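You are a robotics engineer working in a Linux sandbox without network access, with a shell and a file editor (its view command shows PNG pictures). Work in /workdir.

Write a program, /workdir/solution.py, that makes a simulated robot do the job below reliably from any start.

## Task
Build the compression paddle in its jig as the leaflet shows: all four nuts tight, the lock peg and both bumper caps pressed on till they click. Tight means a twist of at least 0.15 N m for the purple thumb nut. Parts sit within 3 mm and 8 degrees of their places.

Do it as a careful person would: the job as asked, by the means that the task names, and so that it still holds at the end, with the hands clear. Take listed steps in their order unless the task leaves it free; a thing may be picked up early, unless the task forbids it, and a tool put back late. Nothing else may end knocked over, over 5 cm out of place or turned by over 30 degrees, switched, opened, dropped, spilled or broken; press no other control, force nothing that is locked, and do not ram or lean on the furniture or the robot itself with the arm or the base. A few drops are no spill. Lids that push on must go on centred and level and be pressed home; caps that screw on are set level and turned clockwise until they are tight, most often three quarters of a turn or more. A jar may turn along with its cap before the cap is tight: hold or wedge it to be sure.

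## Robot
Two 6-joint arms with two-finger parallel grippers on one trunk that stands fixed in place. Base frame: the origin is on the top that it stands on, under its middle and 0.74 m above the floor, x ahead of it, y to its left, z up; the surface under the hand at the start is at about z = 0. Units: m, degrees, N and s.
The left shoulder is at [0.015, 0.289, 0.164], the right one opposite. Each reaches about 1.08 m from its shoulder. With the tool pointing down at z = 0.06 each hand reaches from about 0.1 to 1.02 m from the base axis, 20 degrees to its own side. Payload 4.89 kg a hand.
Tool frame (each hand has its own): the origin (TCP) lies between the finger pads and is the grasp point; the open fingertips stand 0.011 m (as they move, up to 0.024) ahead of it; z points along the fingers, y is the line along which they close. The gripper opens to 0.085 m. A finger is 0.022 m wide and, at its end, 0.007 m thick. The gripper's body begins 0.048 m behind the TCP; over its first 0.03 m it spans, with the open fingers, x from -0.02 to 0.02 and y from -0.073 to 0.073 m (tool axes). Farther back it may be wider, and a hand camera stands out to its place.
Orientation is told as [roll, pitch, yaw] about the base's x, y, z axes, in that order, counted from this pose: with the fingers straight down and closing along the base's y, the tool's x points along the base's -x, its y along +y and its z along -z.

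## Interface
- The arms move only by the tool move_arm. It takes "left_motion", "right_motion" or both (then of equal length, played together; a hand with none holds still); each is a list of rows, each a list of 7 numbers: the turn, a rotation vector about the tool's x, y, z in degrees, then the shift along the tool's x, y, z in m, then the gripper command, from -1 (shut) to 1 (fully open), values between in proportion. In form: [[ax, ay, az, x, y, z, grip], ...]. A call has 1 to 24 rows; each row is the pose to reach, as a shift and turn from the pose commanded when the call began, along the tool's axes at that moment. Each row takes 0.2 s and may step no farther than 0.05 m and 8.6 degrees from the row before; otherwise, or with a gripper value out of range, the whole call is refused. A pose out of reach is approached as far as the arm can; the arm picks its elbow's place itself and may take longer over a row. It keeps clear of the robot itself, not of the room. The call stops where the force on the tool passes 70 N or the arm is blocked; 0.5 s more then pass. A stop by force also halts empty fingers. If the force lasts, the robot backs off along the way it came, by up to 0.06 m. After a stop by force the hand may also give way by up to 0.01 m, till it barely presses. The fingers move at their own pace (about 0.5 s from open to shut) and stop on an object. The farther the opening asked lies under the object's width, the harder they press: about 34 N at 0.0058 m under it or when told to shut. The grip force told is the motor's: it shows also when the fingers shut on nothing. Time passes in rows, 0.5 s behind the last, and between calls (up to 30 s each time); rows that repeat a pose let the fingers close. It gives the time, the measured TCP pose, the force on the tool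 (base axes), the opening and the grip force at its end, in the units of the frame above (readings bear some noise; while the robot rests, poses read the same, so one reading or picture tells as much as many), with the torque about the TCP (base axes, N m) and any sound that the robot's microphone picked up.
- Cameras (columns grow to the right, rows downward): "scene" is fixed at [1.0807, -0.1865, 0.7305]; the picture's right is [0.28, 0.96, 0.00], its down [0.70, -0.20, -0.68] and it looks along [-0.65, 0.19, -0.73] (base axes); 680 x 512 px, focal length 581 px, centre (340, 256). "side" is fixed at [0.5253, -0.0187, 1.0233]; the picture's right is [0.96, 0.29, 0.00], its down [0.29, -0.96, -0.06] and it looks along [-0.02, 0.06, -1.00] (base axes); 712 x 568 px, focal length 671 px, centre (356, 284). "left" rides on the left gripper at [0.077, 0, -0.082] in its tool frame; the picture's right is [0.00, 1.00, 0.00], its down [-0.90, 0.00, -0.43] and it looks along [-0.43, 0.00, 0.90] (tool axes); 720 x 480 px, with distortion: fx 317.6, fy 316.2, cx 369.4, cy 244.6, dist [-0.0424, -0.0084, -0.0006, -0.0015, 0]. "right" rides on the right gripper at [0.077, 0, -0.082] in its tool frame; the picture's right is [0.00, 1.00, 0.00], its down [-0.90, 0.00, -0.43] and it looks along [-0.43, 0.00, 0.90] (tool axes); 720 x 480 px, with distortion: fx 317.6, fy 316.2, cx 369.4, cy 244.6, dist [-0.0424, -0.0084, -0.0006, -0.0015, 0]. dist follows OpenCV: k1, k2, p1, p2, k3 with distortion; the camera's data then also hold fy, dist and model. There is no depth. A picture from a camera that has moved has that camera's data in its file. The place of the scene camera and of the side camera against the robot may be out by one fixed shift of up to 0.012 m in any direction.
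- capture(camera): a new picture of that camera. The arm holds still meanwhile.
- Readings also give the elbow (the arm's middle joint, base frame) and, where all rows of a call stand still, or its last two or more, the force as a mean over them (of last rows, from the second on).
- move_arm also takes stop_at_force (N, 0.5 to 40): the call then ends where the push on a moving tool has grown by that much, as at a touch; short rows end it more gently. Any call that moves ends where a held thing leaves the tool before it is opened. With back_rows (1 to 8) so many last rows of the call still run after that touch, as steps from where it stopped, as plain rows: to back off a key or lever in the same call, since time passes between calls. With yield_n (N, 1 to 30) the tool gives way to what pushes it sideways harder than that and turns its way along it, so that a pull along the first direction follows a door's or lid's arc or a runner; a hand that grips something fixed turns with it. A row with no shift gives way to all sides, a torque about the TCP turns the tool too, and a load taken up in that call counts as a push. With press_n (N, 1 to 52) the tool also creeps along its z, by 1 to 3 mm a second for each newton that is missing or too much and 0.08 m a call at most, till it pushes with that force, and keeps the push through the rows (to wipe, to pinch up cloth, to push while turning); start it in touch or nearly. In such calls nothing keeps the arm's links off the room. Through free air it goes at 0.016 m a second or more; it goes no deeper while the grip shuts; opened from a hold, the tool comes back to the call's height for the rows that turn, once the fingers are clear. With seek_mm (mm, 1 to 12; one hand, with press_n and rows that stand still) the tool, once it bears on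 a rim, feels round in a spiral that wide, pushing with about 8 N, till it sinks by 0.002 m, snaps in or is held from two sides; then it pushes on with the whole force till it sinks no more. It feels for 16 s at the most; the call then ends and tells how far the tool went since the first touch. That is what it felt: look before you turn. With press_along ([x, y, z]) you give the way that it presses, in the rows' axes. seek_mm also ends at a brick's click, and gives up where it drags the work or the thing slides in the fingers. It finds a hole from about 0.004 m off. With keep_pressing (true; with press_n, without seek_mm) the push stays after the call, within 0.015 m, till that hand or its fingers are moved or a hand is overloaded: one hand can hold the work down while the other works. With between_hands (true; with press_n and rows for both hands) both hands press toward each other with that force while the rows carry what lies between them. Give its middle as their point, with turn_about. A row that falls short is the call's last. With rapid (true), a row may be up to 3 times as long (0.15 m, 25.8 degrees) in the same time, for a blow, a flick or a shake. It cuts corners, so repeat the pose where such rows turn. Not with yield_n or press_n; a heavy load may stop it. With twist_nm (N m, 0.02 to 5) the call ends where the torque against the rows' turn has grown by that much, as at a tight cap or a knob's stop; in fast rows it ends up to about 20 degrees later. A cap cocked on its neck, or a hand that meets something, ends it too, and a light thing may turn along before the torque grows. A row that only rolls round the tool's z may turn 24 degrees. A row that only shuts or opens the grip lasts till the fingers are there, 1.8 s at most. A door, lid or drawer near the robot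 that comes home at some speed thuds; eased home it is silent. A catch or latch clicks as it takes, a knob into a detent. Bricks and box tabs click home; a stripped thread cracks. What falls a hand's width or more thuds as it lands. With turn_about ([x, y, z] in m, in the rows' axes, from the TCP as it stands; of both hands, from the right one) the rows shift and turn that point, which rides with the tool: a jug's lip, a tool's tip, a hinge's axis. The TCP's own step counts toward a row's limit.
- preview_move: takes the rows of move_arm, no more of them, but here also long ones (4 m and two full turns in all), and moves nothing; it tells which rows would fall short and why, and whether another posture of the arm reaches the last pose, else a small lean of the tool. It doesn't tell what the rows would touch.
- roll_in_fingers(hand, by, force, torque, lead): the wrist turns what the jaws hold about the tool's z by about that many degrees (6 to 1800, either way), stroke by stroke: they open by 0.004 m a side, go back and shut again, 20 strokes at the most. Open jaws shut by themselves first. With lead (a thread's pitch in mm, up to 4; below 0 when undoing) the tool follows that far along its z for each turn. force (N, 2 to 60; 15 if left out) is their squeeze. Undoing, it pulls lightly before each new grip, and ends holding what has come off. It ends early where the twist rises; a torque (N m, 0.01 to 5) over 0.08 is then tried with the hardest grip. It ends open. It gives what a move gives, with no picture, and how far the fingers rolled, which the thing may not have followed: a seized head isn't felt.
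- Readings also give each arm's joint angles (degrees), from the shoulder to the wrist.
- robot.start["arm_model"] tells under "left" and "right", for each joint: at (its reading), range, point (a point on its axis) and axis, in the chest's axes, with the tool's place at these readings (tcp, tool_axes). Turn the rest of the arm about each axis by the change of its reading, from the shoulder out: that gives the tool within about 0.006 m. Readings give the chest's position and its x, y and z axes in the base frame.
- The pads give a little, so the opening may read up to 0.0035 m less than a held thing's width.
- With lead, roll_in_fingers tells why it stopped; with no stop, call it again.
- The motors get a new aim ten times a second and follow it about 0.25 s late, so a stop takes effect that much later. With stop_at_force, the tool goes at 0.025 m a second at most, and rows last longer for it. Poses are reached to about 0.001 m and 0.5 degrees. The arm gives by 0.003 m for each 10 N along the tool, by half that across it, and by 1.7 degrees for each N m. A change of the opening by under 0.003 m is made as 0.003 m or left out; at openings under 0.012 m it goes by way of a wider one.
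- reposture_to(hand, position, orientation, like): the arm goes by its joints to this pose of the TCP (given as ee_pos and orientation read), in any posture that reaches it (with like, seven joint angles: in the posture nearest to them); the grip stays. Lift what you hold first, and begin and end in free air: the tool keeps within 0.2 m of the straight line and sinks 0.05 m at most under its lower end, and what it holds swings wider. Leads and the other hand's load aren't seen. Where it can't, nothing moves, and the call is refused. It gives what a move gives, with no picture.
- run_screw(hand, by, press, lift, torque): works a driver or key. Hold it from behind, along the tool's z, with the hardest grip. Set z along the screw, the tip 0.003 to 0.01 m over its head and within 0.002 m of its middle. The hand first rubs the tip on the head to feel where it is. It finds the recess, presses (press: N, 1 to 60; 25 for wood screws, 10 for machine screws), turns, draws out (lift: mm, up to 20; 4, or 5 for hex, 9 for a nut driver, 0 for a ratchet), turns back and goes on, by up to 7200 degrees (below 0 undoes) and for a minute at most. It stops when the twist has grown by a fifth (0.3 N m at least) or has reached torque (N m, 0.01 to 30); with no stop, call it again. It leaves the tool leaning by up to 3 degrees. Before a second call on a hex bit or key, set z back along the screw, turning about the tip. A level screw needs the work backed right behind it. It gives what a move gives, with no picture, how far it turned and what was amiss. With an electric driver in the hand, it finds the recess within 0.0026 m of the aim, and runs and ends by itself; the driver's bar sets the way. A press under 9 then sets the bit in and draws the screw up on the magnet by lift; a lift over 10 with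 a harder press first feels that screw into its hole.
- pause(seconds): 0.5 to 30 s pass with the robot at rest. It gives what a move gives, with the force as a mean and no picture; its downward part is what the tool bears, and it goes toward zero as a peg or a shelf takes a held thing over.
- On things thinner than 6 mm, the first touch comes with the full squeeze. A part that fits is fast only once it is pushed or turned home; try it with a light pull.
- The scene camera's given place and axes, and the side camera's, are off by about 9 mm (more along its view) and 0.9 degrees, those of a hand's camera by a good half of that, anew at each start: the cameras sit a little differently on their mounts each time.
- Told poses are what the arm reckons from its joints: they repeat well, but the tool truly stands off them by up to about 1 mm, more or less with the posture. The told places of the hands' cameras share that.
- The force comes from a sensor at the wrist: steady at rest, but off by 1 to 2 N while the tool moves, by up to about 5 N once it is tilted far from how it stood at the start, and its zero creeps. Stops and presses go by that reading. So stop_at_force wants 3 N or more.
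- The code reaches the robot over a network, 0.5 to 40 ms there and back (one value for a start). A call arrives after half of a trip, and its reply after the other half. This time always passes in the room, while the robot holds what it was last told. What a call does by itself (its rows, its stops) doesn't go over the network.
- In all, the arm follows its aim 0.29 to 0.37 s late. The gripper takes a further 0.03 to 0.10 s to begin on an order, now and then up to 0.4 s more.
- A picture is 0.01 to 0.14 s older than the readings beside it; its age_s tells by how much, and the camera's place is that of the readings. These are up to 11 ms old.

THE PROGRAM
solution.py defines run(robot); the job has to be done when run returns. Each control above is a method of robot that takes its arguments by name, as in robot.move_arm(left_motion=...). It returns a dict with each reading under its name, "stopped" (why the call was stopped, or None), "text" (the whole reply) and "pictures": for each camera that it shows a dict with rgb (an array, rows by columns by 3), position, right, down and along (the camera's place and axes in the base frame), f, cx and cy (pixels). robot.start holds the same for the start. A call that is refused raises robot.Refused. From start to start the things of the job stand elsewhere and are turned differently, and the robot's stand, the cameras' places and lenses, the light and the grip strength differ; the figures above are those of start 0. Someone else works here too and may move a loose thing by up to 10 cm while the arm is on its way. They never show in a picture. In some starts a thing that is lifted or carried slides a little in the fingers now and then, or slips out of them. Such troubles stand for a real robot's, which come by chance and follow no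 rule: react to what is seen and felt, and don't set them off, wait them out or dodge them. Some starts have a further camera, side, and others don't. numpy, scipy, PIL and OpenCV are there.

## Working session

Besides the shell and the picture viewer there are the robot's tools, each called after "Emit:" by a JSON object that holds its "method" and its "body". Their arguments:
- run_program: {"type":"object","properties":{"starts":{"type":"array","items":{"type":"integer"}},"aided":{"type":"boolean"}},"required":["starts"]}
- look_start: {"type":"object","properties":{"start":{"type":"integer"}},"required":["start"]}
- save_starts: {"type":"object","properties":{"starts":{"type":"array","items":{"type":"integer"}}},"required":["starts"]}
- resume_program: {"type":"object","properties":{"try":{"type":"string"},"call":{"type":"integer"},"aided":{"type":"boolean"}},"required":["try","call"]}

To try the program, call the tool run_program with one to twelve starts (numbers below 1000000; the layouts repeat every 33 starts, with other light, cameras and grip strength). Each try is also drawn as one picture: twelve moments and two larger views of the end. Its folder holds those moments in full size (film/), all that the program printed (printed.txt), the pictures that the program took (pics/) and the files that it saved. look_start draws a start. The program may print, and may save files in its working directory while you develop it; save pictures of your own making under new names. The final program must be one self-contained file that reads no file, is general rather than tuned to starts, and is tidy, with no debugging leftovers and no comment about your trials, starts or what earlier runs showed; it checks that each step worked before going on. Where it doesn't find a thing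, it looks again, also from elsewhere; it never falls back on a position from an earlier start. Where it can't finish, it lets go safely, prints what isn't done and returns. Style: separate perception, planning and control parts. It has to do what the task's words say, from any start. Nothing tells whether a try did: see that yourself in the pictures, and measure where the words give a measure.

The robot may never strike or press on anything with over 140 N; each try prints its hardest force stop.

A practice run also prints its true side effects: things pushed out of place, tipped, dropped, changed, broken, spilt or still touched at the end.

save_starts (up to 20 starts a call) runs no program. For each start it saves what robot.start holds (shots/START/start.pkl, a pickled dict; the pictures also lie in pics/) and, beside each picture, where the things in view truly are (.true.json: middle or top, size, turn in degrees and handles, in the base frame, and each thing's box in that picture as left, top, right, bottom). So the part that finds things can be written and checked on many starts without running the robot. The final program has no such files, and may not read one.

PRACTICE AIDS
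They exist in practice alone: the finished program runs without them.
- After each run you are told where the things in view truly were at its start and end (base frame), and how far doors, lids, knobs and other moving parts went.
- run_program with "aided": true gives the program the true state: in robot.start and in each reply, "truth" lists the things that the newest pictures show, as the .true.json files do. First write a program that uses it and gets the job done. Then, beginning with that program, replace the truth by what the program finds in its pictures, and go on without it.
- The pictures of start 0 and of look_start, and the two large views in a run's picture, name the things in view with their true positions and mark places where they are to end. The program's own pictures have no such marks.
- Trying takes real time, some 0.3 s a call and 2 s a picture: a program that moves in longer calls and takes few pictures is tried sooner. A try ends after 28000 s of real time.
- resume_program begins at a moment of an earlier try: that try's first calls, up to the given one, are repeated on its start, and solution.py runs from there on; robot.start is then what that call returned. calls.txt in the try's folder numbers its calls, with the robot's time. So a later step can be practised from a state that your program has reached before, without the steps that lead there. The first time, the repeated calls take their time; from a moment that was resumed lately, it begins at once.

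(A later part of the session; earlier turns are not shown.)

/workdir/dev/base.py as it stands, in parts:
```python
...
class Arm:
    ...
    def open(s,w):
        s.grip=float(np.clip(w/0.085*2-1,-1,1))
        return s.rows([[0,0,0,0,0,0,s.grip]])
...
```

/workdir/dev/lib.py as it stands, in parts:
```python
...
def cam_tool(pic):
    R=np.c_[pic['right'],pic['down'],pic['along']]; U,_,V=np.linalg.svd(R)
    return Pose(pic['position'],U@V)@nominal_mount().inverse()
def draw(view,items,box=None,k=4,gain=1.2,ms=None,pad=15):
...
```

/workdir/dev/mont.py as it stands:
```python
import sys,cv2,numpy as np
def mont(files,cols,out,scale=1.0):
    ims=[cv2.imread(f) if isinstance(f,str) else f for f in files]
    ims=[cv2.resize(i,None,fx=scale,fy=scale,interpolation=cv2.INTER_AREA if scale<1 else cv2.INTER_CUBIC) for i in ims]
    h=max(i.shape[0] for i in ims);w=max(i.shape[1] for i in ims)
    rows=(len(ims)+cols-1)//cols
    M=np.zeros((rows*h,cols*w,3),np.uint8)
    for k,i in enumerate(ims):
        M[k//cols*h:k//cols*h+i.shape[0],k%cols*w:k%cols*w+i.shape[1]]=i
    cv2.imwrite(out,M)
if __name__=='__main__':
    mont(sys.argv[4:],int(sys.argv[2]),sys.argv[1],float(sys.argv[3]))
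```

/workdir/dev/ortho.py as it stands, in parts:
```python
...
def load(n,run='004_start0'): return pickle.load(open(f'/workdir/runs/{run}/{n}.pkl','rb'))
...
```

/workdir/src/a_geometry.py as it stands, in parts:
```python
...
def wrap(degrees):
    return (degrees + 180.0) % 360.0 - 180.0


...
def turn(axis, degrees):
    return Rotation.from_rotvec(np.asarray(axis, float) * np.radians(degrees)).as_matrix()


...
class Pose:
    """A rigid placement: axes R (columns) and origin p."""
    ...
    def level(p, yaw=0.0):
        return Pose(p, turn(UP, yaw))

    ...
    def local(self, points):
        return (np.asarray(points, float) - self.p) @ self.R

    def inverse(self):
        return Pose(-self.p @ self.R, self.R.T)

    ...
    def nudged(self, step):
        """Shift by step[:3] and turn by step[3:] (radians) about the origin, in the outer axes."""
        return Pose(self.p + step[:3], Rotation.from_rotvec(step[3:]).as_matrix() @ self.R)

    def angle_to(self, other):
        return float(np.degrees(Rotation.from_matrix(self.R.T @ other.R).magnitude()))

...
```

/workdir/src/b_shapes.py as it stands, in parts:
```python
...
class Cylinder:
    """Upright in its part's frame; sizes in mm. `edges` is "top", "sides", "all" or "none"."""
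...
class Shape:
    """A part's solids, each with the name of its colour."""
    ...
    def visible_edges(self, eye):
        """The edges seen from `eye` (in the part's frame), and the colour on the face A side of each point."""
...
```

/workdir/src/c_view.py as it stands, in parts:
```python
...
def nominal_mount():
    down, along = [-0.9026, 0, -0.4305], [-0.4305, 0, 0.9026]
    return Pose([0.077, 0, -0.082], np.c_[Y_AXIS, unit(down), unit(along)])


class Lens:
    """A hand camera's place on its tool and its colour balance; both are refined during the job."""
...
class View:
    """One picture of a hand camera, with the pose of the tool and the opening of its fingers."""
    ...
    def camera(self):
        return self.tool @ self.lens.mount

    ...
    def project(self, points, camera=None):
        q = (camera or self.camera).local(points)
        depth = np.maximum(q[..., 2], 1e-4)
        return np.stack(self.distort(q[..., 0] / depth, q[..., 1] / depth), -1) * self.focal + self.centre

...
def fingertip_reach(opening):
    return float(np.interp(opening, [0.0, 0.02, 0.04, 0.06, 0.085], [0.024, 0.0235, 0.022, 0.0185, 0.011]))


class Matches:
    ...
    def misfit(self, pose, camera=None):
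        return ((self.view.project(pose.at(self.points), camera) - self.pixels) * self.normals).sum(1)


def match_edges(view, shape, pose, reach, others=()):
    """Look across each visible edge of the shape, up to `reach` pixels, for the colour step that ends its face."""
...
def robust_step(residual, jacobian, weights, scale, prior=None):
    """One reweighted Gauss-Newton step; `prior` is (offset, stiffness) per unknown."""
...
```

View /workdir/dev/m.png

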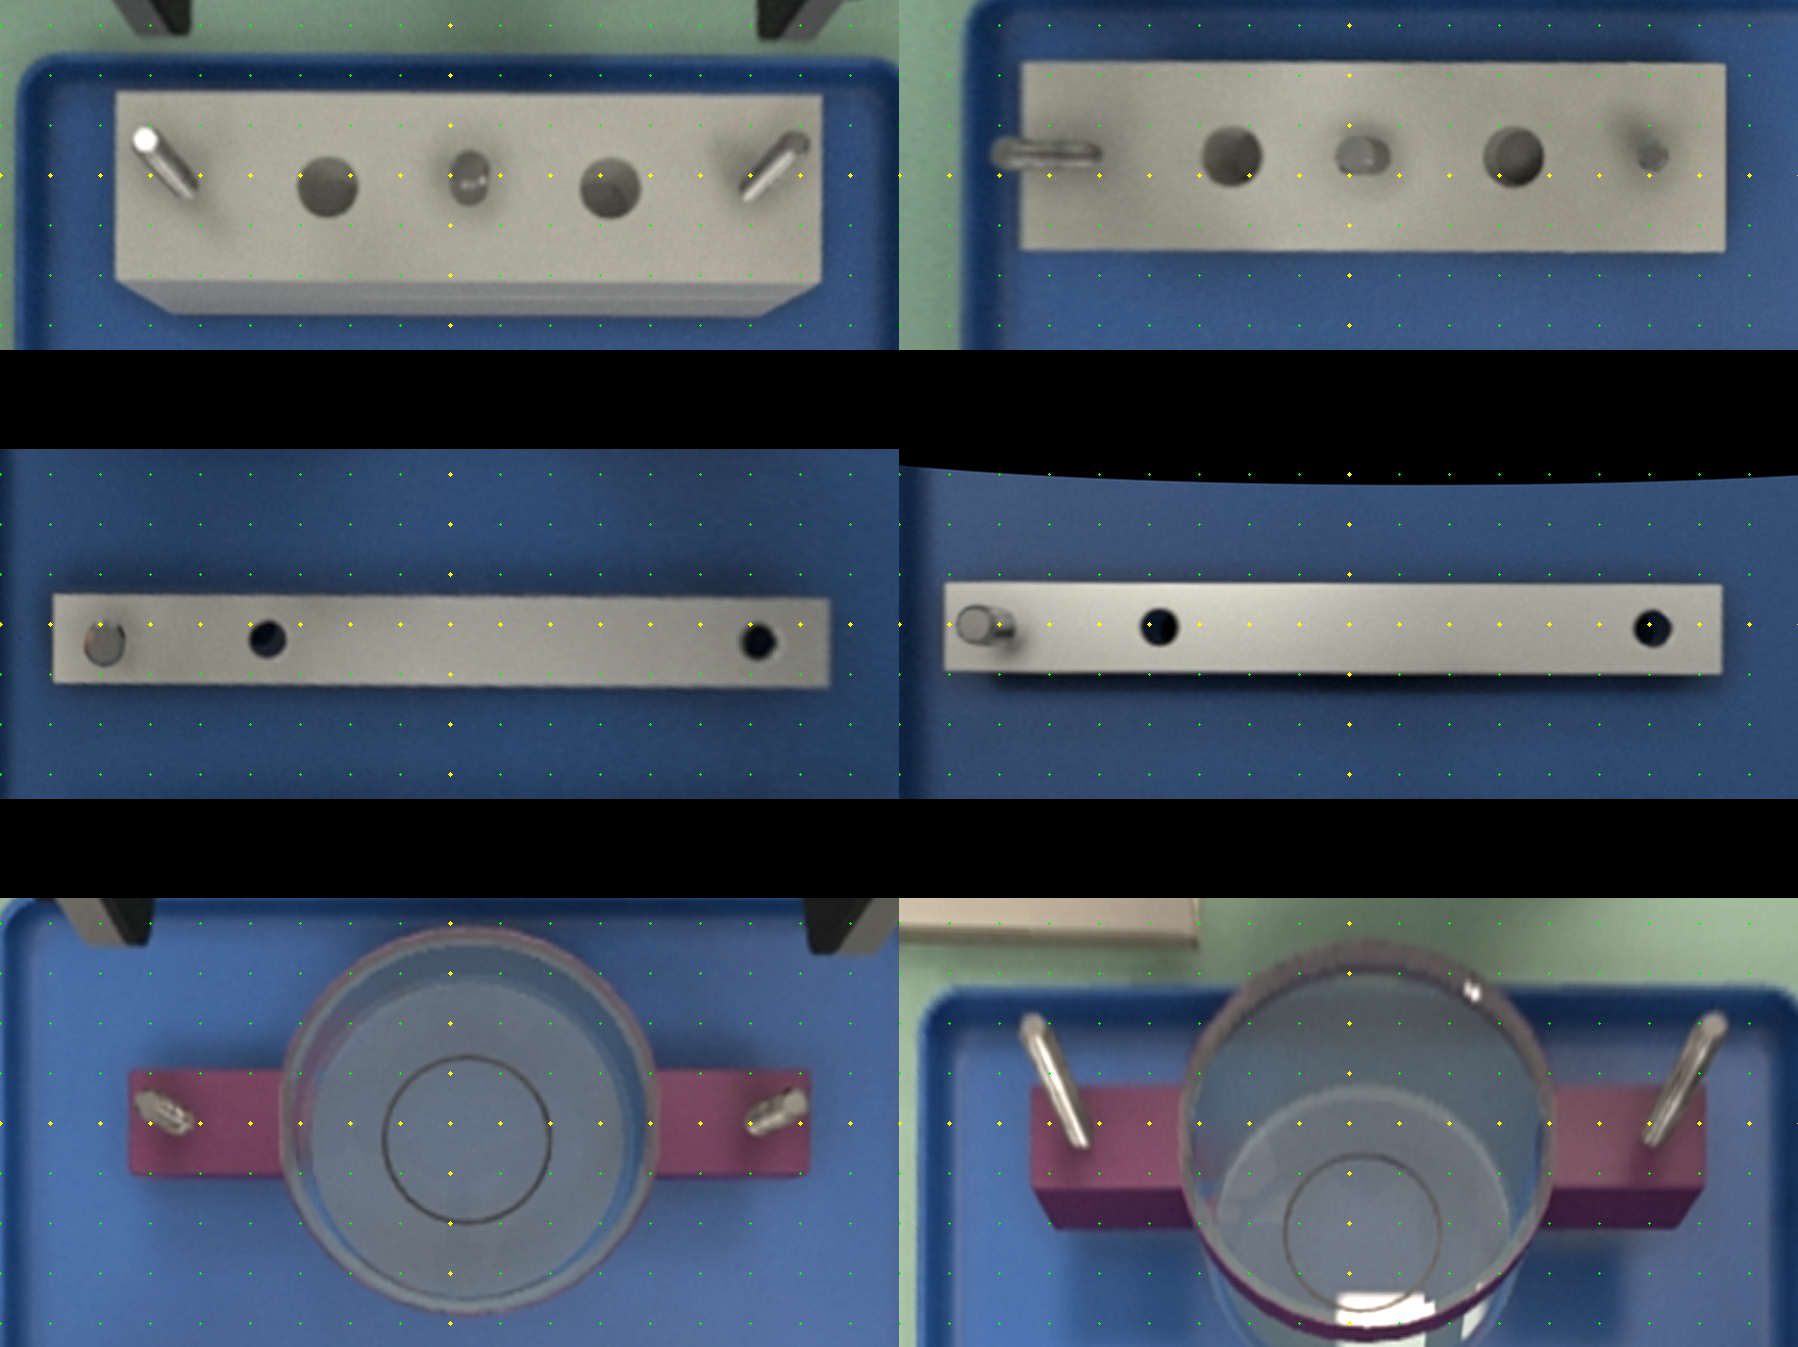

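```bash
cd /workdir/src; cat > bb_colour.py <<'E'
# ---------------------------------------------------------------------------
# Perception: colours (after balancing on the table top)
# ---------------------------------------------------------------------------
HUES = {  # middle hue, half width, least saturation
    "orange": (22, 11, 0.50),
    "red": (358, 12, 0.52),
    "yellow": (49, 12, 0.48),
    "teal": (176, 14, 0.42),
    "purple": (312, 36, 0.24),
    "blue": (216, 15, 0.33),
}


def ramp(value, zero, one):
    return np.clip((value - zero) / (one - zero), 0, 1)


def hue_saturation_value(rgb):
    hsv = cv2.cvtColor(np.ascontiguousarray(rgb, np.float32).reshape(-1, 1, 3), cv2.COLOR_RGB2HSV)
    return np.moveaxis(hsv.reshape(rgb.shape), -1, 0)


def membership(colour, rgb):
    """How much, from 0 to 1, each pixel has the named colour."""
    hue, saturation, value = hue_saturation_value(rgb)
    if colour in HUES:
        middle, width, least = HUES[colour]
        return (ramp(np.abs(wrap(hue - middle)), width + 4, width - 2) * ramp(saturation, least - 0.08, least + 0.06)
                * ramp(value, 12, 24))
    green = ramp((rgb[..., 1] - 0.5 * (rgb[..., 0] + rgb[..., 2])) / (value + 10), 0.05, 0.10)
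    if colour == "table":
        return green * ramp(saturation, 0.42, 0.32) * ramp(value, 40, 65)
    neutral = ramp(saturation, 0.34, 0.22) * (1 - green)
    if colour == "plate":
        return neutral * ramp(value, 135, 105)
    return neutral * ramp(value, 50, 80)


def edge_belief(colour, inner, outer):
    """How much the colours on both sides of a step look like the end of a face of this colour."""
    inside, outside = membership(colour, inner), membership(colour, outer)
    fall = (inner - outer) @ LUMA
    if colour == "plate":
        return inside * ramp(fall, -5, -25)
    if colour in ("grey", "silver"):
        return inside * np.maximum(ramp(fall, -2, 12), 0.4 * ramp(np.abs(fall), 4, 20))
    return inside * np.maximum(1 - outside, 0.35 * ramp(fall, 3, 12))
E
cd /workdir/dev; cat > dims.py <<'E'
from lib import *
from scipy.spatial import cKDTree
def loadv(names,lens,run='004_start0',usecam=True):
    V=[]
    for n in names.split():
        pic,p,R,_=pickle.load(open(f'/workdir/runs/{run}/{n}.pkl','rb'))
        v=View(pic,cam_tool(pic) if usecam else Pose(p,R),0.085,lens); v.name=n; V.append(v)
    return V
def bundle(V,objs,D,free,reaches,lens,perview=0,intr=False,verbose=True):
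    """objs: name->[shapefn,pose]; D dims dict"""
    keys=list(objs); nV=len(V)
    dv=np.zeros((nV,6))
    tools=[v.tool for v in V]
    for reach in reaches:
        shapes={k:objs[k][0](D) for k in keys}
        pert={}
        for f in free:
            D2=dict(D); D2[f]+=0.001; pert[f]={k:objs[k][0](D2) for k in keys}
        n=6+3*len(keys)+len(free)+6*nV+5
        Js,rs,ws,tag=[],[],[],[]
        for iv,v in enumerate(V):
            for ik,k in enumerate(keys):
                pose=objs[k][1]
                m=match_edges(v,shapes[k],pose,reach,[(shapes[o],objs[o][1]) for o in keys if o!=k])
                if len(m.points)<15: continue
                r=m.misfit(pose); J=np.zeros((len(r),n)); e=1e-6
                for j in range(6):
                    J[:,j]=(m.misfit(pose,v.tool@lens.mount.nudged(np.eye(6)[j]*e))-r)/e
                    J[:,n-5-6*nV+6*iv+j]=(m.misfit(pose,v.tool.nudged(np.eye(6)[j]*e)@lens.mount)-r)/e
                for a,j in enumerate((0,1,5)):
                    J[:,6+3*ik+a]=(m.misfit(pose.nudged(np.eye(6)[j]*e))-r)/e
                for a,f in enumerate(free):
                    P=pert[f][k].visible_edges(pose.local(v.camera.p))[0].point
                    d,i=cKDTree(P).query(m.points); P2=np.where((d<1e-5)[:,None],P[i],m.points)
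                    J[:,6+3*len(keys)+a]=(((v.project(pose.at(P2))-m.pixels)*m.normals).sum(1)-r)/0.001
                uv=v.project(pose.at(m.points)); xy=(uv-v.centre)/v.focal
                J[:,-5]=xy[:,0]*m.normals[:,0];J[:,-4]=xy[:,1]*m.normals[:,1];J[:,-3]=m.normals[:,0];J[:,-2]=m.normals[:,1]
                J[:,-1]=((xy*v.focal)*m.normals).sum(1)*(xy**2).sum(1)
                Js.append(J);rs.append(r);ws.append(m.weights);tag.append((v.name,k,len(r),m.looked_for))
        J=np.concatenate(Js);r=np.concatenate(rs);w=np.concatenate(ws)
        st=np.zeros(n); st[:3]=1/0.01**2; st[3:6]=1/0.02**2; st[6+3*len(keys):6+3*len(keys)+len(free)]=1.0
        pv=np.r_[[1/(perview*1e-3)**2]*3,[1/(perview*0.002)**2]*3] if perview else np.full(6,1e16)
        st[n-5-6*nV:n-5]=np.tile(pv,nV); st[-5:]=0.01 if intr else 1e12
        off=np.zeros(n); off[n-5-6*nV:n-5]=dv.ravel()
        x=np.zeros(n)
        for _ in range(6): x+=robust_step(r+J@x,J,w,max(0.5,reach/3),(off+x,st))
        lens.mount=lens.mount.nudged(x[:6])
        for ik,k in enumerate(keys):
            a=x[6+3*ik:9+3*ik]; objs[k][1]=objs[k][1].nudged(np.r_[a[:2],0,0,0,a[2]])
        for a,f in enumerate(free): D[f]+=x[6+3*len(keys)+a]
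        dv+=x[n-5-6*nV:n-5].reshape(nV,6)
        for v,t,d in zip(V,tools,dv):
            v.tool=t.nudged(d); v.focal=v.focal+x[-5:-3]; v.centre=v.centre+x[-3:-1]; v.dist=v.dist+[x[-1],0,0,0,0]
    res=r+J@x
    if verbose:
        print('mad',np.median(np.abs(res)),'mount',(lens.mount.p-nominal_mount().p)*1000,Rotation.from_matrix(lens.mount.R@nominal_mount().R.T).as_rotvec(degrees=True),V[0].focal,V[0].centre,V[0].dist[0])
        print({k:round(float(D[k]),2) for k in free})
        for k in keys: print(k,objs[k][1].p*1000,round(objs[k][1].yaw,2))
        if perview:
            for v,d in zip(V,dv): print(v.name,d[:3]*1000,np.degrees(d[3:]))
    return dv
def block(D): return Shape(('grey',Box((-D['bx'],D['bx']),(-D['by'],D['by']),(0,D['bh']),'top')),*[('grey',Rim(s*D['hx'],0,D['hr'],D['bh'])) for s in(-1,1)],*[('s',Cylinder(s*60,0,3,(D['bh'],46.5),'none')) for s in(-1,1)],('s',Cylinder(0,0,4,(D['bh'],D['bh']+10),'none')))
def arm(D): return Shape(('silver',Box((-D['aw'],D['aw']),(-D['al'],D['al']),(0,D['ah']),'top')),('silver',Rim(0,D['a1'],D['ar'],D['ah'])),('silver',Rim(0,D['a2'],D['ar'],D['ah'])),('s',Cylinder(0,-70,4,(D['ah'],20),'none')))
def jig(D): return Shape(('plate',Box((-D['jx'],D['jx']),(-D['jy'],D['jy']),(0,D['jh']),'top',trim=5)),('orange',Rim(0,D['ry'],D['ro'],D['rh'],False)),('orange',Rim(0,D['ry'],D['ri'],D['rh'])),*[('o',Box((s*50,s*70),(-56,-22),(8,35),'none')) for s in(-1,1)],*[('o',Box((s*48,s*84),(33,88),(8,20),'none')) for s in(-1,1)])
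def nut(D): return Shape(('purple',Cylinder(0,0,D['nr'],(0,D['nh']))),('purple',Rim(0,0,D['nb'],D['nh'])))
def cap(D): return Shape(('teal',Cylinder(0,0,D['cr'],(0,D['ch']))))
def pin(D): return Shape(('yellow',Cylinder(0,0,D['pr'],(0,D['ph']))))
def cup(D): return Shape(*[('purple',Box((s*D['ei'],s*D['ex']),(-D['ey'],D['ey']),(D['e0'],D['e1']))) for s in(-1,1)],('c',Cylinder(0,0,42,(0,30),'none')),*[('s',Cylinder(s*60,0,3,(D['e1'],46.5),'none')) for s in(-1,1)])
D0=dict(bx=75,by=20,bh=26,hx=30,hr=6.5,aw=9,al=79,ah=8,a1=64,a2=-36,ar=3.75,jx=95,jy=93,jh=8,ry=-43,ro=45,ri=42,rh=14,nr=12,nh=14,nb=3.2,cr=8.5,ch=14,pr=6,ph=24,ei=38,ex=71,ey=11,e0=16,e1=26)
def objs0():
    P=Pose.level
    return dict(block=[block,P((.504,-.26,.004),135)],arm1=[arm,P((.544,-.199,.004),-135)],arm2=[arm,P((.585,-.158,.004),-135)],jig=[jig,P((.387,-.049,0),56)],
      cap1=[cap,P((.741,-.227,0))],cap2=[cap,P((.679,-.084,0))],pin=[pin,P((.68,-.129,.004))],cup=[cup,P((.143,.09,.004),136)],
      n1=[nut,P((.265,.121,.004))],n2=[nut,P((.184,.264,.004))],n3=[nut,P((.312,.17,.004))],n4=[nut,P((.22,.29,.004))])
if __name__=='__main__':
  out={}
  for usecam in (True,False):
    for side,names,keys,free in (('R','tray0 blk0 blk1 blk2 arm0 arm1 small0 small1 small2','block arm1 arm2 jig cap1 cap2 pin','bh by hx hr aw ah a1 a2 ar cr ch pr ph ry ro ri rh'),('L','jig0 jig1 jig2 jig3 cup0 cup1 cup2 peg0 peg1 peg2 nut0','jig cup n1 n2 n3 n4 block arm1 arm2','jy jh ry ro ri rh nr nh nb ex ey e0 e1 bh ah')):
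        lens=Lens(); lens.gain=TABLE_RGB/np.array([122,147,127. ] if side=='R' else [122,140,119.])
        V=loadv(names,lens,usecam=usecam); O=objs0(); O={k:O[k] for k in keys.split()}; D=dict(D0)
        print('=====',side,usecam)
        bundle(V,O,D,[],[14,14,10,7],lens,verbose=False)
        bundle(V,O,D,free.split(),[7,5,4,3,3],lens)
        bundle(V,O,D,free.split(),[3,3,2],lens,perview=0.3)
        out[side,usecam]=(V,{k:v[1] for k,v in O.items()},D)
  pickle.dump({k:([(v.name,v.tool.p,v.tool.R) for v in V],V[0].lens.mount.p,V[0].lens.mount.R,V[0].lens.gain,{a:(b.p,b.R) for a,b in O.items()},D) for k,(V,O,D) in out.items()},open('dims.pkl','wb'))
E
time python3 dims.py
```

```text
===== R True
mad 0.21359959123451336 mount [ 0.29  3.3  -5.21] [ 0.28 -0.15 -0.11] [317.6 316.2] [369.4 244.6] -0.04240001663264098
{'bh': 27.52, 'by': 20.0, 'hx': 29.93, 'hr': 6.42, 'aw': 9.04, 'ah': 11.75, 'a1': 64.1, 'a2': -35.41, 'ar': 3.69, 'cr': 8.46, 'ch': 13.19, 'pr': 5.78, 'ph': 22.38, 'ry': -40.68, 'ro': 44.68, 'ri': 41.41, 'rh': 16.85}
block [ 502.31 -260.16    4.  ] 134.89
arm1 [ 542.96 -199.17    4.  ] -135.12
arm2 [ 583.91 -158.37    4.  ] -135.13
jig [388.05 -50.04   0.  ] 55.66
cap1 [ 740.08 -227.45    0.  ] 59.96
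cap2 [678.05 -84.47   0.  ] 106.83
pin [ 678.69 -129.76    4.  ] -121.56
mad 0.13081805270960173 mount [ 0.13  3.35 -5.11] [ 0.26 -0.01 -0.09] [317.6 316.2] [369.4 244.6] -0.04240001305901411
{'bh': 26.74, 'by': 20.04, 'hx': 29.99, 'hr': 6.42, 'aw': 9.08, 'ah': 10.87, 'a1': 64.75, 'a2': -35.24, 'ar': 3.7, 'cr': 8.45, 'ch': 12.97, 'pr': 5.96, 'ph': 21.92, 'ry': -40.15, 'ro': 44.79, 'ri': 41.59, 'rh': 16.02}
block [ 502.14 -260.33    4.  ] 134.87
arm1 [ 542.79 -198.99    4.  ] -135.15
arm2 [ 583.9  -158.05    4.  ] -135.17
jig [388.16 -49.89   0.  ] 55.63
cap1 [ 739.36 -227.7     0.  ] 145.25
cap2 [677.79 -84.39   0.  ] 117.97
pin [ 678.53 -129.68    4.  ] 77.61
tray0 [ 0.24  0.4  -0.27] [ 0.01 -0.    0.01]
blk0 [-0.29 -0.3  -0.15] [-0.02 -0.01 -0.04]
blk1 [-0.14 -0.21 -0.15] [-0.01 -0.01 -0.02]
blk2 [0.35 0.33 0.14] [-0.02 -0.02  0.01]
arm0 [ 0.08  0.11 -0.03] [0.   0.01 0.05]
arm1 [-0.03  0.02 -0.07] [-0.03 -0.01  0.01]
small0 [-0.31 -0.31 -0.05] [ 0.    0.01 -0.01]
small1 [-0.   -0.05  0.15] [-0.  0. -0.]
small2 [0.1  0.02 0.  ] [-0.  0.  0.]
===== L True
mad 0.2913885336698539 mount [ 2.77  3.25 -2.92] [-0.15  0.09  0.03] [317.6 316.2] [369.4 244.6] -0.04239998470829907
{'jy': 93.16, 'jh': 8.08, 'ry': -43.15, 'ro': 44.78, 'ri': 40.39, 'rh': 15.88, 'nr': 12.04, 'nh': 13.52, 'nb': 3.23, 'ex': 70.58, 'ey': 10.77, 'e0': 16.38, 'e1': 26.55, 'bh': 26.67, 'ah': 11.15}
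jig [386.84 -48.05   0.  ] 55.77
cup [143.48  90.66   4.  ] 135.82
n1 [265.18 121.68   4.  ] 105.12
n2 [184.54 263.65   4.  ] 0.49
n3 [312.55 170.33   4.  ] 116.54
n4 [220.27 290.3    4.  ] -28.96
block [ 503.46 -259.65    4.  ] 134.82
arm1 [ 544.34 -198.41    4.  ] -134.93
arm2 [ 585.35 -157.44    4.  ] -134.9
mad 0.15982955372779453 mount [ 2.44  3.19 -2.93] [-0.17  0.21  0.01] [317.6 316.2] [369.4 244.6] -0.042399981166876044
{'jy': 93.03, 'jh': 7.89, 'ry': -43.01, 'ro': 44.67, 'ri': 40.4, 'rh': 15.89, 'nr': 12.03, 'nh': 13.44, 'nb': 3.22, 'ex': 70.55, 'ey': 10.78, 'e0': 16.32, 'e1': 26.44, 'bh': 26.56, 'ah': 10.93}
jig [386.84 -48.06   0.  ] 55.77
cup [143.51  90.52   4.  ] 135.87
n1 [265.19 121.58   4.  ] -49.21
n2 [184.55 263.56   4.  ] -62.31
n3 [312.46 170.28   4.  ] 72.71
n4 [220.21 290.22   4.  ] -110.7
block [ 503.57 -259.41    4.  ] 134.93
arm1 [ 544.26 -198.4     4.  ] -134.97
arm2 [ 585.28 -157.54    4.  ] -134.95
jig0 [-0.24 -0.07 -0.25] [ 0.    0.02 -0.02]
jig1 [-0.04  0.02 -0.05] [ 0.01 -0.01 -0.01]
jig2 [ 0.28 -0.08 -0.15] [-0.02  0.01  0.02]
jig3 [-0.1   0.13 -0.2 ] [-0.03 -0.01  0.03]
cup0 [ 0.11  0.12 -0.01] [-0.   -0.01 -0.01]
cup1 [ 0.05 -0.11  0.1 ] [-0.01 -0.    0.01]
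cup2 [-0.08 -0.22  0.15] [-0.01 -0.   -0.01]
peg0 [-0.01  0.17  0.01] [-0. -0. -0.]
peg1 [ 0.26 -0.1  -0.01] [-0.02  0.   -0.01]
peg2 [0.04 0.01 0.3 ] [-0.   -0.01  0.01]
nut0 [-0.28  0.13  0.12] [-0.  0.  0.]
===== R False
mad 0.22916196433544733 mount [ 0.06  3.16 -5.04] [ 0.24 -0.07 -0.16] [317.6 316.2] [369.4 244.6] -0.0424000027893589
{'bh': 27.0, 'by': 20.01, 'hx': 29.98, 'hr': 6.44, 'aw': 9.07, 'ah': 11.0, 'a1': 64.61, 'a2': -35.26, 'ar': 3.7, 'cr': 8.43, 'ch': 12.96, 'pr': 5.94, 'ph': 22.18, 'ry': -40.2, 'ro': 44.77, 'ri': 41.49, 'rh': 16.0}
block [ 503.4  -260.17    4.  ] 134.91
arm1 [ 543.99 -198.97    4.  ] -135.09
arm2 [ 585.   -157.99    4.  ] -135.09
jig [389.26 -50.15   0.  ] 55.73
cap1 [ 741.13 -227.08    0.  ] 22.14
cap2 [679.18 -84.25   0.  ] 170.9
pin [ 679.79 -129.53    4.  ] -159.63
mad 0.12376580267839327 mount [-0.19  3.2  -5.35] [ 0.22  0.06 -0.15] [317.6 316.2] [369.4 244.6] -0.042399999978128725
{'bh': 26.98, 'by': 20.05, 'hx': 30.0, 'hr': 6.43, 'aw': 9.08, 'ah': 11.03, 'a1': 64.74, 'a2': -35.27, 'ar': 3.7, 'cr': 8.45, 'ch': 12.93, 'pr': 5.97, 'ph': 21.85, 'ry': -40.23, 'ro': 44.75, 'ri': 41.54, 'rh': 16.11}
block [ 503.4  -260.23    4.  ] 134.9
arm1 [ 544.01 -198.9     4.  ] -135.1
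arm2 [ 585.05 -157.94    4.  ] -135.11
jig [389.2  -49.94   0.  ] 55.69
cap1 [ 740.8  -227.44    0.  ] 44.51
cap2 [678.86 -84.25   0.  ] -65.22
pin [ 679.74 -129.48    4.  ] -171.22
tray0 [ 0.01  0.31 -0.24] [ 0.   -0.01  0.01]
blk0 [-0.17 -0.36  0.08] [-0.01 -0.02 -0.05]
blk1 [ 0.06 -0.01  0.1 ] [ 0.02 -0.   -0.01]
blk2 [0.05 0.17 0.29] [-0.01 -0.01  0.01]
arm0 [ 0.1   0.04 -0.1 ] [0.01 0.01 0.05]
arm1 [ 0.05  0.07 -0.05] [-0.   -0.01  0.  ]
small0 [-0.38 -0.22 -0.  ] [ 0.    0.01 -0.01]
small1 [ 0.19 -0.08 -0.16] [ 0.   -0.01  0.01]
small2 [ 0.09  0.07 -0.1 ] [0. 0. 0.]
===== L False
mad 0.2589625498523556 mount [ 2.52  3.23 -2.15] [-0.12  0.18  0.07] [317.6 316.2] [369.4 244.6] -0.04240002653363888
{'jy': 93.13, 'jh': 8.75, 'ry': -43.06, 'ro': 44.79, 'ri': 40.43, 'rh': 16.51, 'nr': 12.03, 'nh': 14.1, 'nb': 3.2, 'ex': 70.57, 'ey': 10.8, 'e0': 17.21, 'e1': 27.33, 'bh': 27.65, 'ah': 11.92}
jig [386.34 -48.48   0.  ] 55.71
cup [142.95  90.46   4.  ] 135.79
n1 [264.76 121.33   4.  ] -34.03
n2 [184.36 263.57   4.  ] -3.74
n3 [312.29 169.95   4.  ] 147.83
n4 [219.94 290.24   4.  ] -4.36
block [ 502.7  -259.94    4.  ] 134.82
arm1 [ 543.61 -199.01    4.  ] -135.04
arm2 [ 584.67 -158.08    4.  ] -134.99
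mad 0.1551914322237447 mount [ 2.28  3.21 -2.22] [-0.13  0.27  0.05] [317.6 316.2] [369.4 244.6] -0.04240002490360349
{'jy': 93.04, 'jh': 8.73, 'ry': -42.96, 'ro': 44.67, 'ri': 40.41, 'rh': 16.8, 'nr': 12.03, 'nh': 14.05, 'nb': 3.22, 'ex': 70.6, 'ey': 10.79, 'e0': 17.2, 'e1': 27.31, 'bh': 27.7, 'ah': 11.96}
jig [386.32 -48.47   0.  ] 55.74
cup [143.05  90.38   4.  ] 135.82
n1 [264.82 121.27   4.  ] 173.38
n2 [184.4  263.47   4.  ] -126.99
n3 [312.18 169.98   4.  ] 64.29
n4 [220.08 290.07   4.  ] -50.96
block [ 502.94 -259.79    4.  ] 134.95
arm1 [ 543.6 -198.9    4. ] -135.04
arm2 [ 584.58 -158.01    4.  ] -134.99
jig0 [-0.16 -0.02 -0.16] [ 0.02  0.02 -0.  ]
jig1 [-0.24  0.05 -0.05] [ 0.02 -0.01 -0.  ]
jig2 [ 0.18 -0.06 -0.12] [-0.01 -0.    0.01]
jig3 [-0.01  0.06  0.06] [-0.01 -0.01  0.01]
cup0 [ 0.11 -0.1   0.  ] [-0.01 -0.01 -0.02]
cup1 [ 0.05 -0.09  0.2 ] [-0.    0.    0.01]
cup2 [0.04 0.02 0.13] [-0. -0. -0.]
peg0 [-0.22  0.25  0.07] [-0.   -0.   -0.01]
peg1 [ 0.18 -0.06 -0.13] [-0.01  0.01  0.01]
peg2 [ 0.28 -0.06  0.13] [-0.   -0.    0.01]
nut0 [-0.2   0.02 -0.13] [ 0.   -0.01 -0.  ]
real	0m30.569s
user	0m35.970s
sys	0m0.236s
```

```bash
cd /workdir/dev; cat >> dims.py <<'E'
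def calibrated(side):
    tools,mp,mR,gain,O,D=pickle.load(open('/workdir/dev/dims.pkl','rb'))[side,False]
    lens=Lens(); lens.mount=Pose(mp,mR); lens.gain=gain
    V={}
    for n,p,R in tools:
        v=loadv(n,lens)[0]; v.tool=Pose(p,R); V[n]=v
    return V,{k:Pose(*v) for k,v in O.items()}
def plane(v,pose,ax1,ax2,o,r1,r2,res,gain=1.3,grid=5):
    """rectify onto plane through o (mm, part frame) spanned by ax1 (right), ax2 (up)"""
    a,b=np.meshgrid(np.arange(r1[0],r1[1],res),np.arange(r2[1],r2[0],-res))
    P=pose.at((np.array(o)+a[...,None]*np.array(ax1)+b[...,None]*np.array(ax2))*MM)
    m=v.project(P).astype(np.float32)
    im=np.clip(cv2.remap(v.rgb,m[...,0],m[...,1],cv2.INTER_CUBIC)[...,::-1]*gain,0,255).astype(np.uint8).copy()
    for x in range(-200,200,grid):
        for y in range(-200,200,grid):
            if r1[0]<=x<r1[1] and r2[0]<y<=r2[1]:
                q=(int(round((x-r1[0])/res)),int(round((r2[1]-y)/res)))
                cv2.circle(im,q,1,(0,255,0),-1)
                if x%10==0 and r2[1]-y<grid: cv2.putText(im,str(x),(q[0]-8,12),0,0.4,(255,255,0),1)
                if y%10==0 and x-r1[0]<grid: cv2.putText(im,str(y),(0,q[1]+4),0,0.4,(255,255,0),1)
    return im
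E
python3 - <<'E'
from dims import *
V,O=calibrated('L'); VR,OR=calibrated('R')
X,Y,Z=np.eye(3)
J=O['jig']
ims=[plane(V['jig3'],J,X,Y,(0,0,8.75),(-100,-40),(25,95),0.14),plane(V['jig2'],J,X,Y,(0,0,8.75),(40,100),(25,95),0.14),plane(V['jig0'],J,X,Y,(0,0,19),(40,100),(25,95),0.14),
plane(V['jig3'],J,Y,Z,(50,0,0),(-70,-15),(0,45),0.12),
plane(V['jig3'],J,X,Y,(0,0,8.75),(30,100),(-75,-15),0.14),plane(V['jig0'],J,X,Y,(0,0,35),(30,100),(-75,-15),0.14),
plane(V['cup1'],O['cup'],X,Z,(0,0,0),(20,80),(-10,55),0.14),plane(VR['blk2'],OR['block'],X,Z,(0,0,0),(-10,70),(10,55),0.17),
plane(VR['arm1'],OR['arm2'],Y,Z,(0,0,0),(-90,-50),(0,30),0.1),
plane(V['peg0'],Pose.level((.211,.222,0.004),-10),X,Y,(0,0,9),(-20,20),(-20,20),0.09),plane(V['cup1'],O['cup'],X,Y,(0,0,0),(-50,50),(-50,30),0.21),plane(V['cup0'],O['cup'],X,Y,(0,0,28),(-50,50),(-50,50),0.21)]
mont(ims,4,'m.png')
E
```

```text
(no output)
```

View /workdir/dev/m.png

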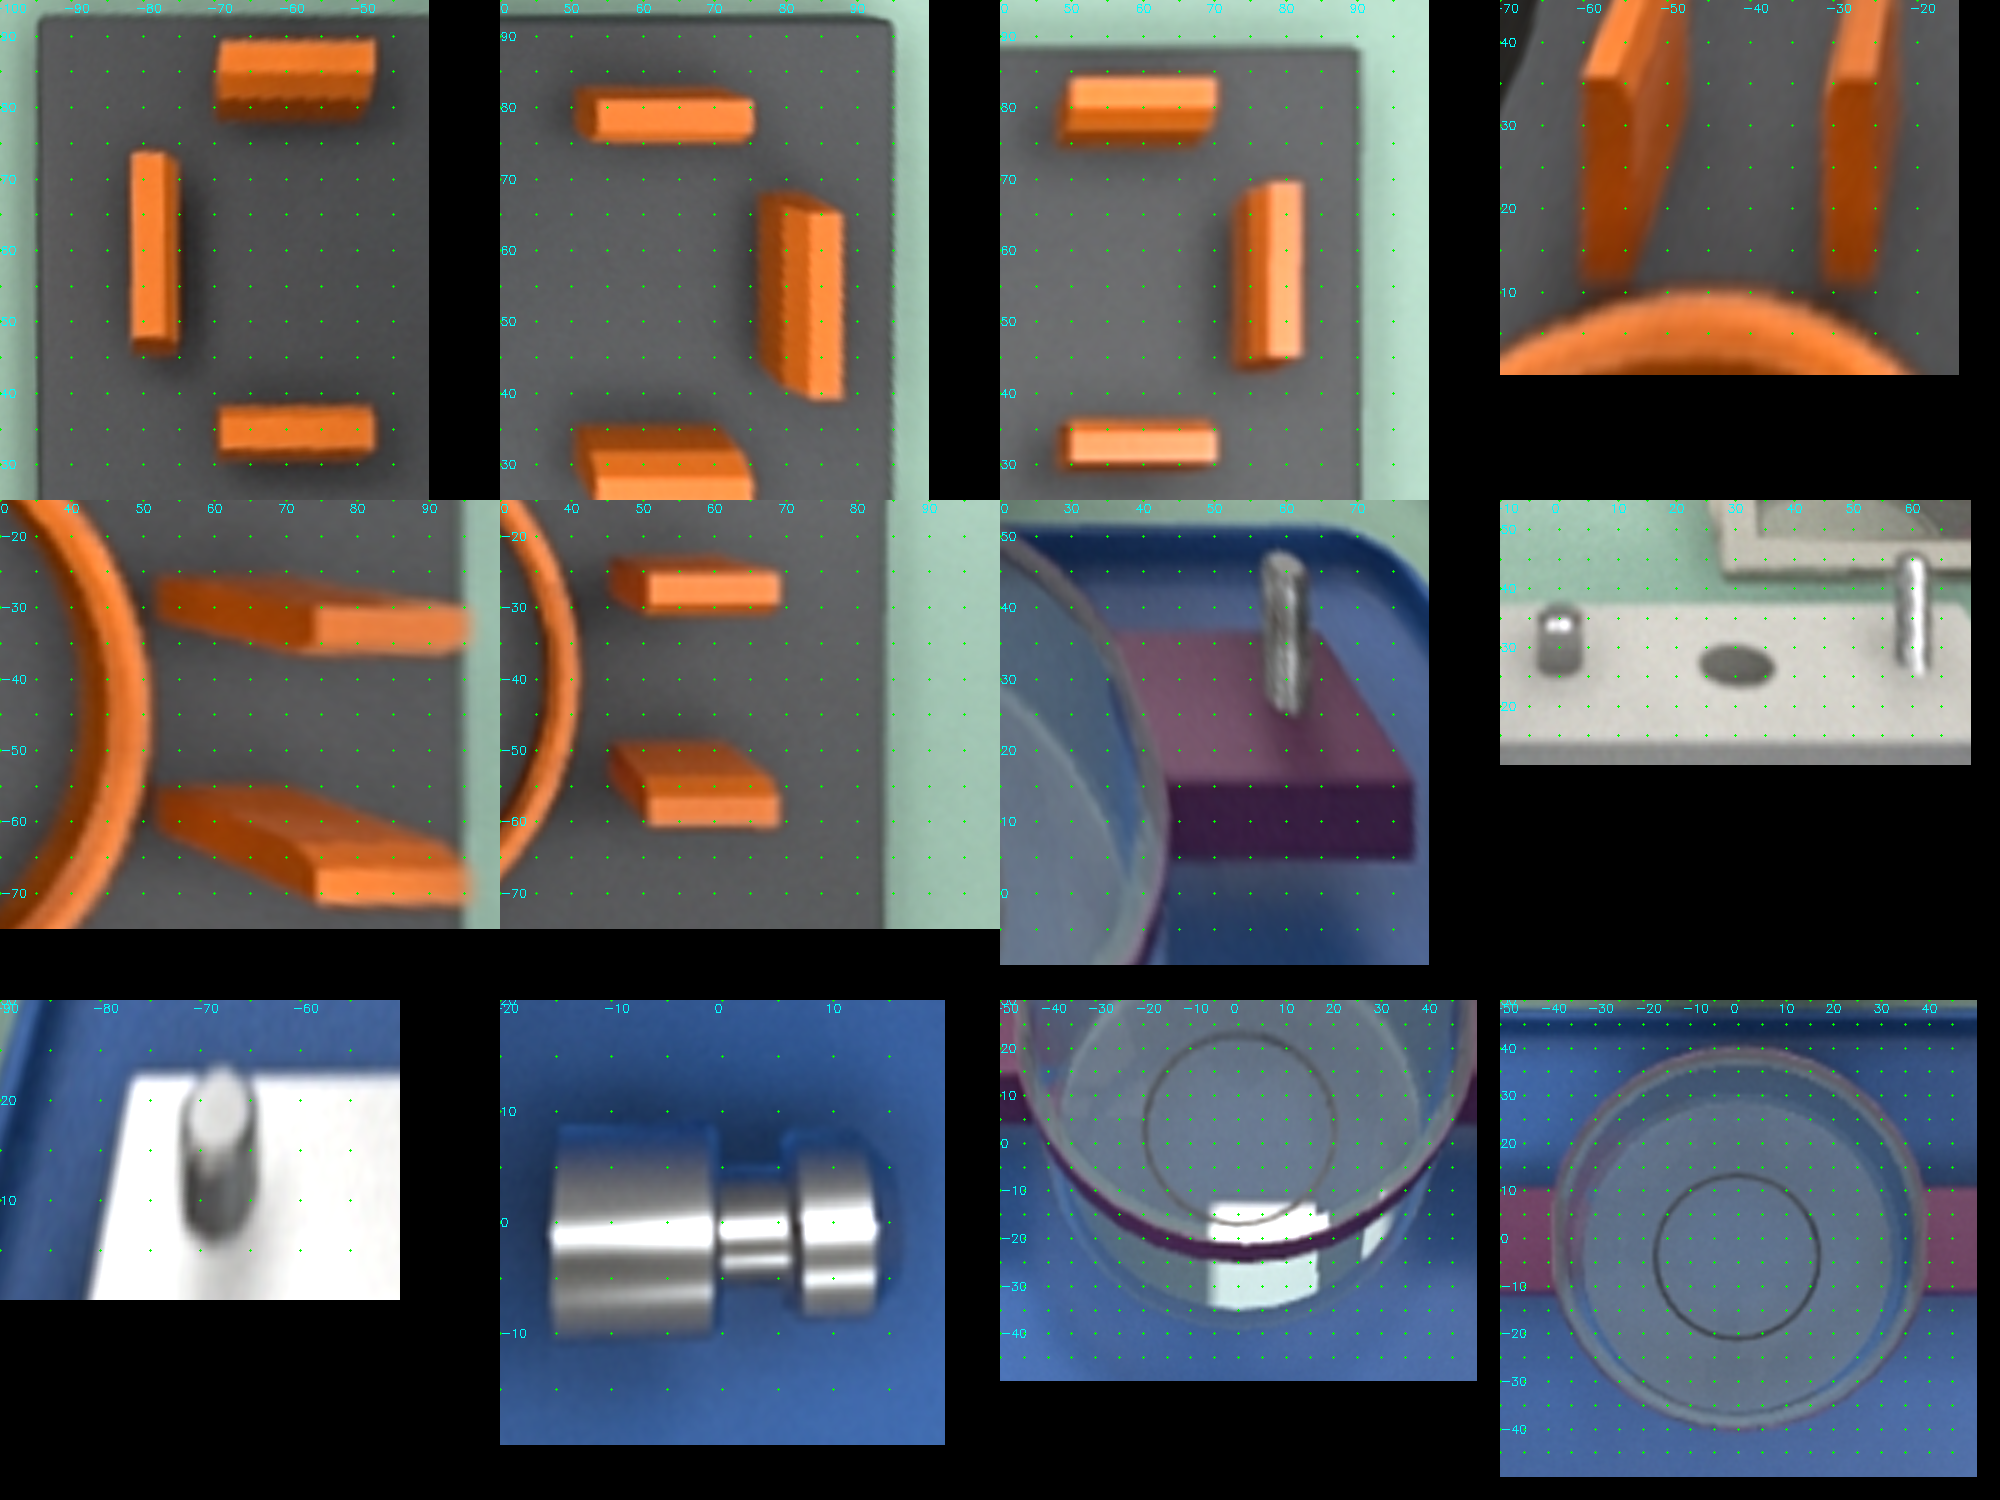

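```bash
cd /workdir
cat > src/h_control.py <<'E'
# ---------------------------------------------------------------------------
# Control: one hand
# ---------------------------------------------------------------------------
FULL_OPENING = 0.085
ROW_SHIFT, ROW_TURN, ROWS_PER_CALL = 0.04, 8.0, 20


def fingers_down(position, yaw):
    return Pose(position, turn(UP, yaw) @ FINGERS_DOWN)


class Hand:
    def __init__(self, robot, side):
        self.robot, self.side = robot, side
        self.lens = Lens()
        self.read(robot.start)
        self.grip = self.opening if self.squeeze < 5 else 0.0

    def read(self, reply):
        def told(name):
            return np.array(reply[f"{self.side}_{name}"], float)
        axes = Rotation.from_euler("xyz", told("orientation"), degrees=True).as_matrix() @ FINGERS_DOWN
        self.pose = Pose(told("ee_pos"), axes)
        self.force, self.moment, self.joints = told("force"), told("moment"), told("joint angles")
        self.opening, self.squeeze = float(told("grip_width")), float(told("grip_force"))
        self.reply = reply
        return reply

    def play(self, poses, **options):
        """Run through poses given in the tool's present axes."""
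        command = float(np.clip(2 * self.grip / FULL_OPENING - 1, -1, 1))
        rows = [[*Rotation.from_matrix(q.R).as_rotvec(degrees=True).tolist(), *q.p.tolist(), command] for q in poses]
        return self.read(self.robot.move_arm(**{self.side + "_motion": rows}, **options))

    def line(self, goal, pace=ROW_SHIFT, rest=1, **options):
        step = self.pose.inverse() @ goal
        rv = Rotation.from_matrix(step.R).as_rotvec()
        count = max(1, int(np.ceil(max(np.linalg.norm(step.p) / pace, np.degrees(np.linalg.norm(rv)) / ROW_TURN))))
        poses = [Pose().nudged(np.r_[step.p, rv] * i / count) for i in range(1, count + 1)]
        if count > ROWS_PER_CALL:
            reply = self.play(poses[:ROWS_PER_CALL], **options)
            return reply if reply["stopped"] else self.line(goal, pace, rest, **options)
        return self.play(poses + poses[-1:] * rest, **options)

    def set_grip(self, opening):
        self.grip = opening
        return self.play([Pose()])

    def look(self):
        reply = self.read(self.robot.capture(camera=self.side))
        return View(reply["pictures"][self.side], self.pose, self.opening, self.lens)
E
cat > dev/xlib.py <<'E'
import pickle
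PIXEL_ORIGIN=0.0
np.set_printoptions(precision=2,suppress=True,linewidth=200)
def rep(h,tag):
    r=h.reply
    extra=[l for l in r['text'].split('\n') if not any(l.startswith(k) for k in ('clock','left_','right_','chest','left joints','right joints'))]
    print(f"{tag}: t={r['clock']} p={h.pose.p*1000} F={h.force} M={h.moment} w={h.opening*1000:.1f} g={h.squeeze} stop={r['stopped']}",extra or '')
def snap(h,name):
    v=h.look(); pickle.dump((h.reply['pictures'][h.side],h.pose.p,h.pose.R,h.opening),open(name+'.pkl','wb')); cv2.imwrite(name+'.png',v.raw[...,::-1]); return v
def exact(h,goal,tag=None):
    h.line(goal)
    e=np.linalg.norm(goal.p-h.pose.p)*1000
    for k in range(2):
        if np.linalg.norm(goal.p-h.pose.p)<0.00015 and goal.angle_to(h.pose)<0.12: break
        h.line(goal)
    if tag: print(tag,'err first %.2f'%e,'final',(h.pose.p-goal.p)*1000,'ang %.2f'%goal.angle_to(h.pose),k)
def tipz(z,w): return z+fingertip_reach(w)
E
cat > dev/x.sh <<'E'
#!/bin/bash
cat /workdir/src/*.py /workdir/dev/xlib.py "$1" > /workdir/solution.py; python3 -c "compile(open('/workdir/solution.py').read(),'s','exec')"
E
chmod +x dev/x.sh
cat > dev/e3.py <<'E'
def run(robot):
    L=Hand(robot,'left'); R=Hand(robot,'right')
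    J=Pose.level((.3863,-.0485,0),55.72)
    R.line(fingers_down((0.6,-0.42,0.3),0))
    # fingertip reach by touch on the table
    for w in (0.085,0.06,0.04,0.02,0.0):
        R.set_grip(w); R.line(fingers_down((0.6,-0.42,0.035),0)); R.line(fingers_down((0.6,-0.42,0.0),0),pace=0.003,stop_at_force=4); rep(R,f'touch {w}')
        R.line(fingers_down((0.6,-0.42,0.04),0))
    R.line(fingers_down((0.6,-0.42,0.3),0))
    # cup
    L.line(fingers_down((0.2,0.15,0.2),-44))
    C=Pose.level((.14305,.09038,.004),135.82)
    yaw=C.yaw-180
    exact(L,fingers_down((*C.p[:2],0.08),yaw),'cup hover'); snap(L,'cup_hover')
    L.line(fingers_down((*C.p[:2],tipz(0.004+0.014,0.08)),yaw),pace=0.005,stop_at_force=6); rep(L,'cup down')
    L.set_grip(0.075); rep(L,'cup grip'); zc=L.pose.p[2]-0.004
    L.line(fingers_down((*C.p[:2],0.12),yaw)); rep(L,'cup lifted'); snap(L,'cup_held')
    T=J.at((0,-.043,.009)); yaw=J.yaw
    L.line(fingers_down((*T[:2],0.12),yaw)); exact(L,fingers_down((*T[:2],T[2]+zc+0.018),yaw),'cup over'); snap(L,'cup_over')
    L.line(fingers_down((*T[:2],T[2]+zc-0.004),yaw),pace=0.002,stop_at_force=6); rep(L,'cup set'); print('expect',T[2]+zc)
    L.set_grip(0.085); rep(L,'cup open'); L.line(fingers_down((*T[:2],0.12),yaw)); snap(L,'cup_done')
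    L.line(fingers_down((0.45,0.4,0.3),0))
    # block
    J=Pose.level((.3866,-.0486,0),55.7)
    B=Pose.level((.5034,-.2602,.004),134.9); yaw=-45.1
    R.set_grip(0.06); R.line(fingers_down((*B.p[:2],0.15),yaw)); exact(R,fingers_down((*B.p[:2],0.08),yaw),'block hover'); snap(R,'block_hover')
    R.line(fingers_down((*B.p[:2],tipz(0.004+0.008,0.04)),yaw),pace=0.005,stop_at_force=6); rep(R,'block down')
    R.set_grip(0); rep(R,'block grip'); zc=R.pose.p[2]-0.004
    R.line(fingers_down((*B.p[:2],0.12),yaw)); rep(R,'block lifted'); snap(R,'block_held')
    T=J.at((0,.057,.009)); yaw=J.yaw
    R.line(fingers_down((*T[:2],0.12),yaw)); exact(R,fingers_down((*T[:2],T[2]+zc+0.018),yaw),'block over'); snap(R,'block_over')
    R.line(fingers_down((*T[:2],T[2]+zc-0.004),yaw),pace=0.002,stop_at_force=6); rep(R,'block set'); print('expect',T[2]+zc)
    R.set_grip(0.055); rep(R,'block open'); R.line(fingers_down((*T[:2],0.12),yaw)); snap(R,'block_done')
    # arms
    for k,(p,s) in enumerate((((.544,-.1989),1),((.58505,-.15795),-1))):
        yaw=-135.1+90
        R.set_grip(0.036); R.line(fingers_down((*p,0.12),yaw)); exact(R,fingers_down((*p,0.06),yaw),'arm hover'); snap(R,f'arm{k}_hover')
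        R.line(fingers_down((*p,tipz(0.004+0.002,0.018)),yaw),pace=0.005,stop_at_force=6); rep(R,'arm down')
        R.set_grip(0); rep(R,'arm grip'); zc=R.pose.p[2]-0.004
        R.line(fingers_down((*p,0.12),yaw)); rep(R,'arm lifted'); snap(R,f'arm{k}_held')
        T=J.at((s*0.06,.057-.06475,.037)); yaw=J.yaw+90
        R.line(fingers_down((*T[:2],0.12),yaw)); exact(R,fingers_down((*T[:2],T[2]+zc+0.024),yaw),'arm over'); snap(R,f'arm{k}_over')
        R.line(fingers_down((*T[:2],T[2]+zc-0.004),yaw),pace=0.002,stop_at_force=6); rep(R,'arm set'); print('expect',T[2]+zc,R.joints)
        R.set_grip(0.03); rep(R,'arm open'); R.line(fingers_down((*T[:2],0.12),yaw)); snap(R,f'arm{k}_done')
        R.line(fingers_down((0.5,-0.15,0.15),40))
    R.line(fingers_down((0.6,-0.42,0.3),0))
E
dev/x.sh dev/e3.py
```

```text
(no output)
```

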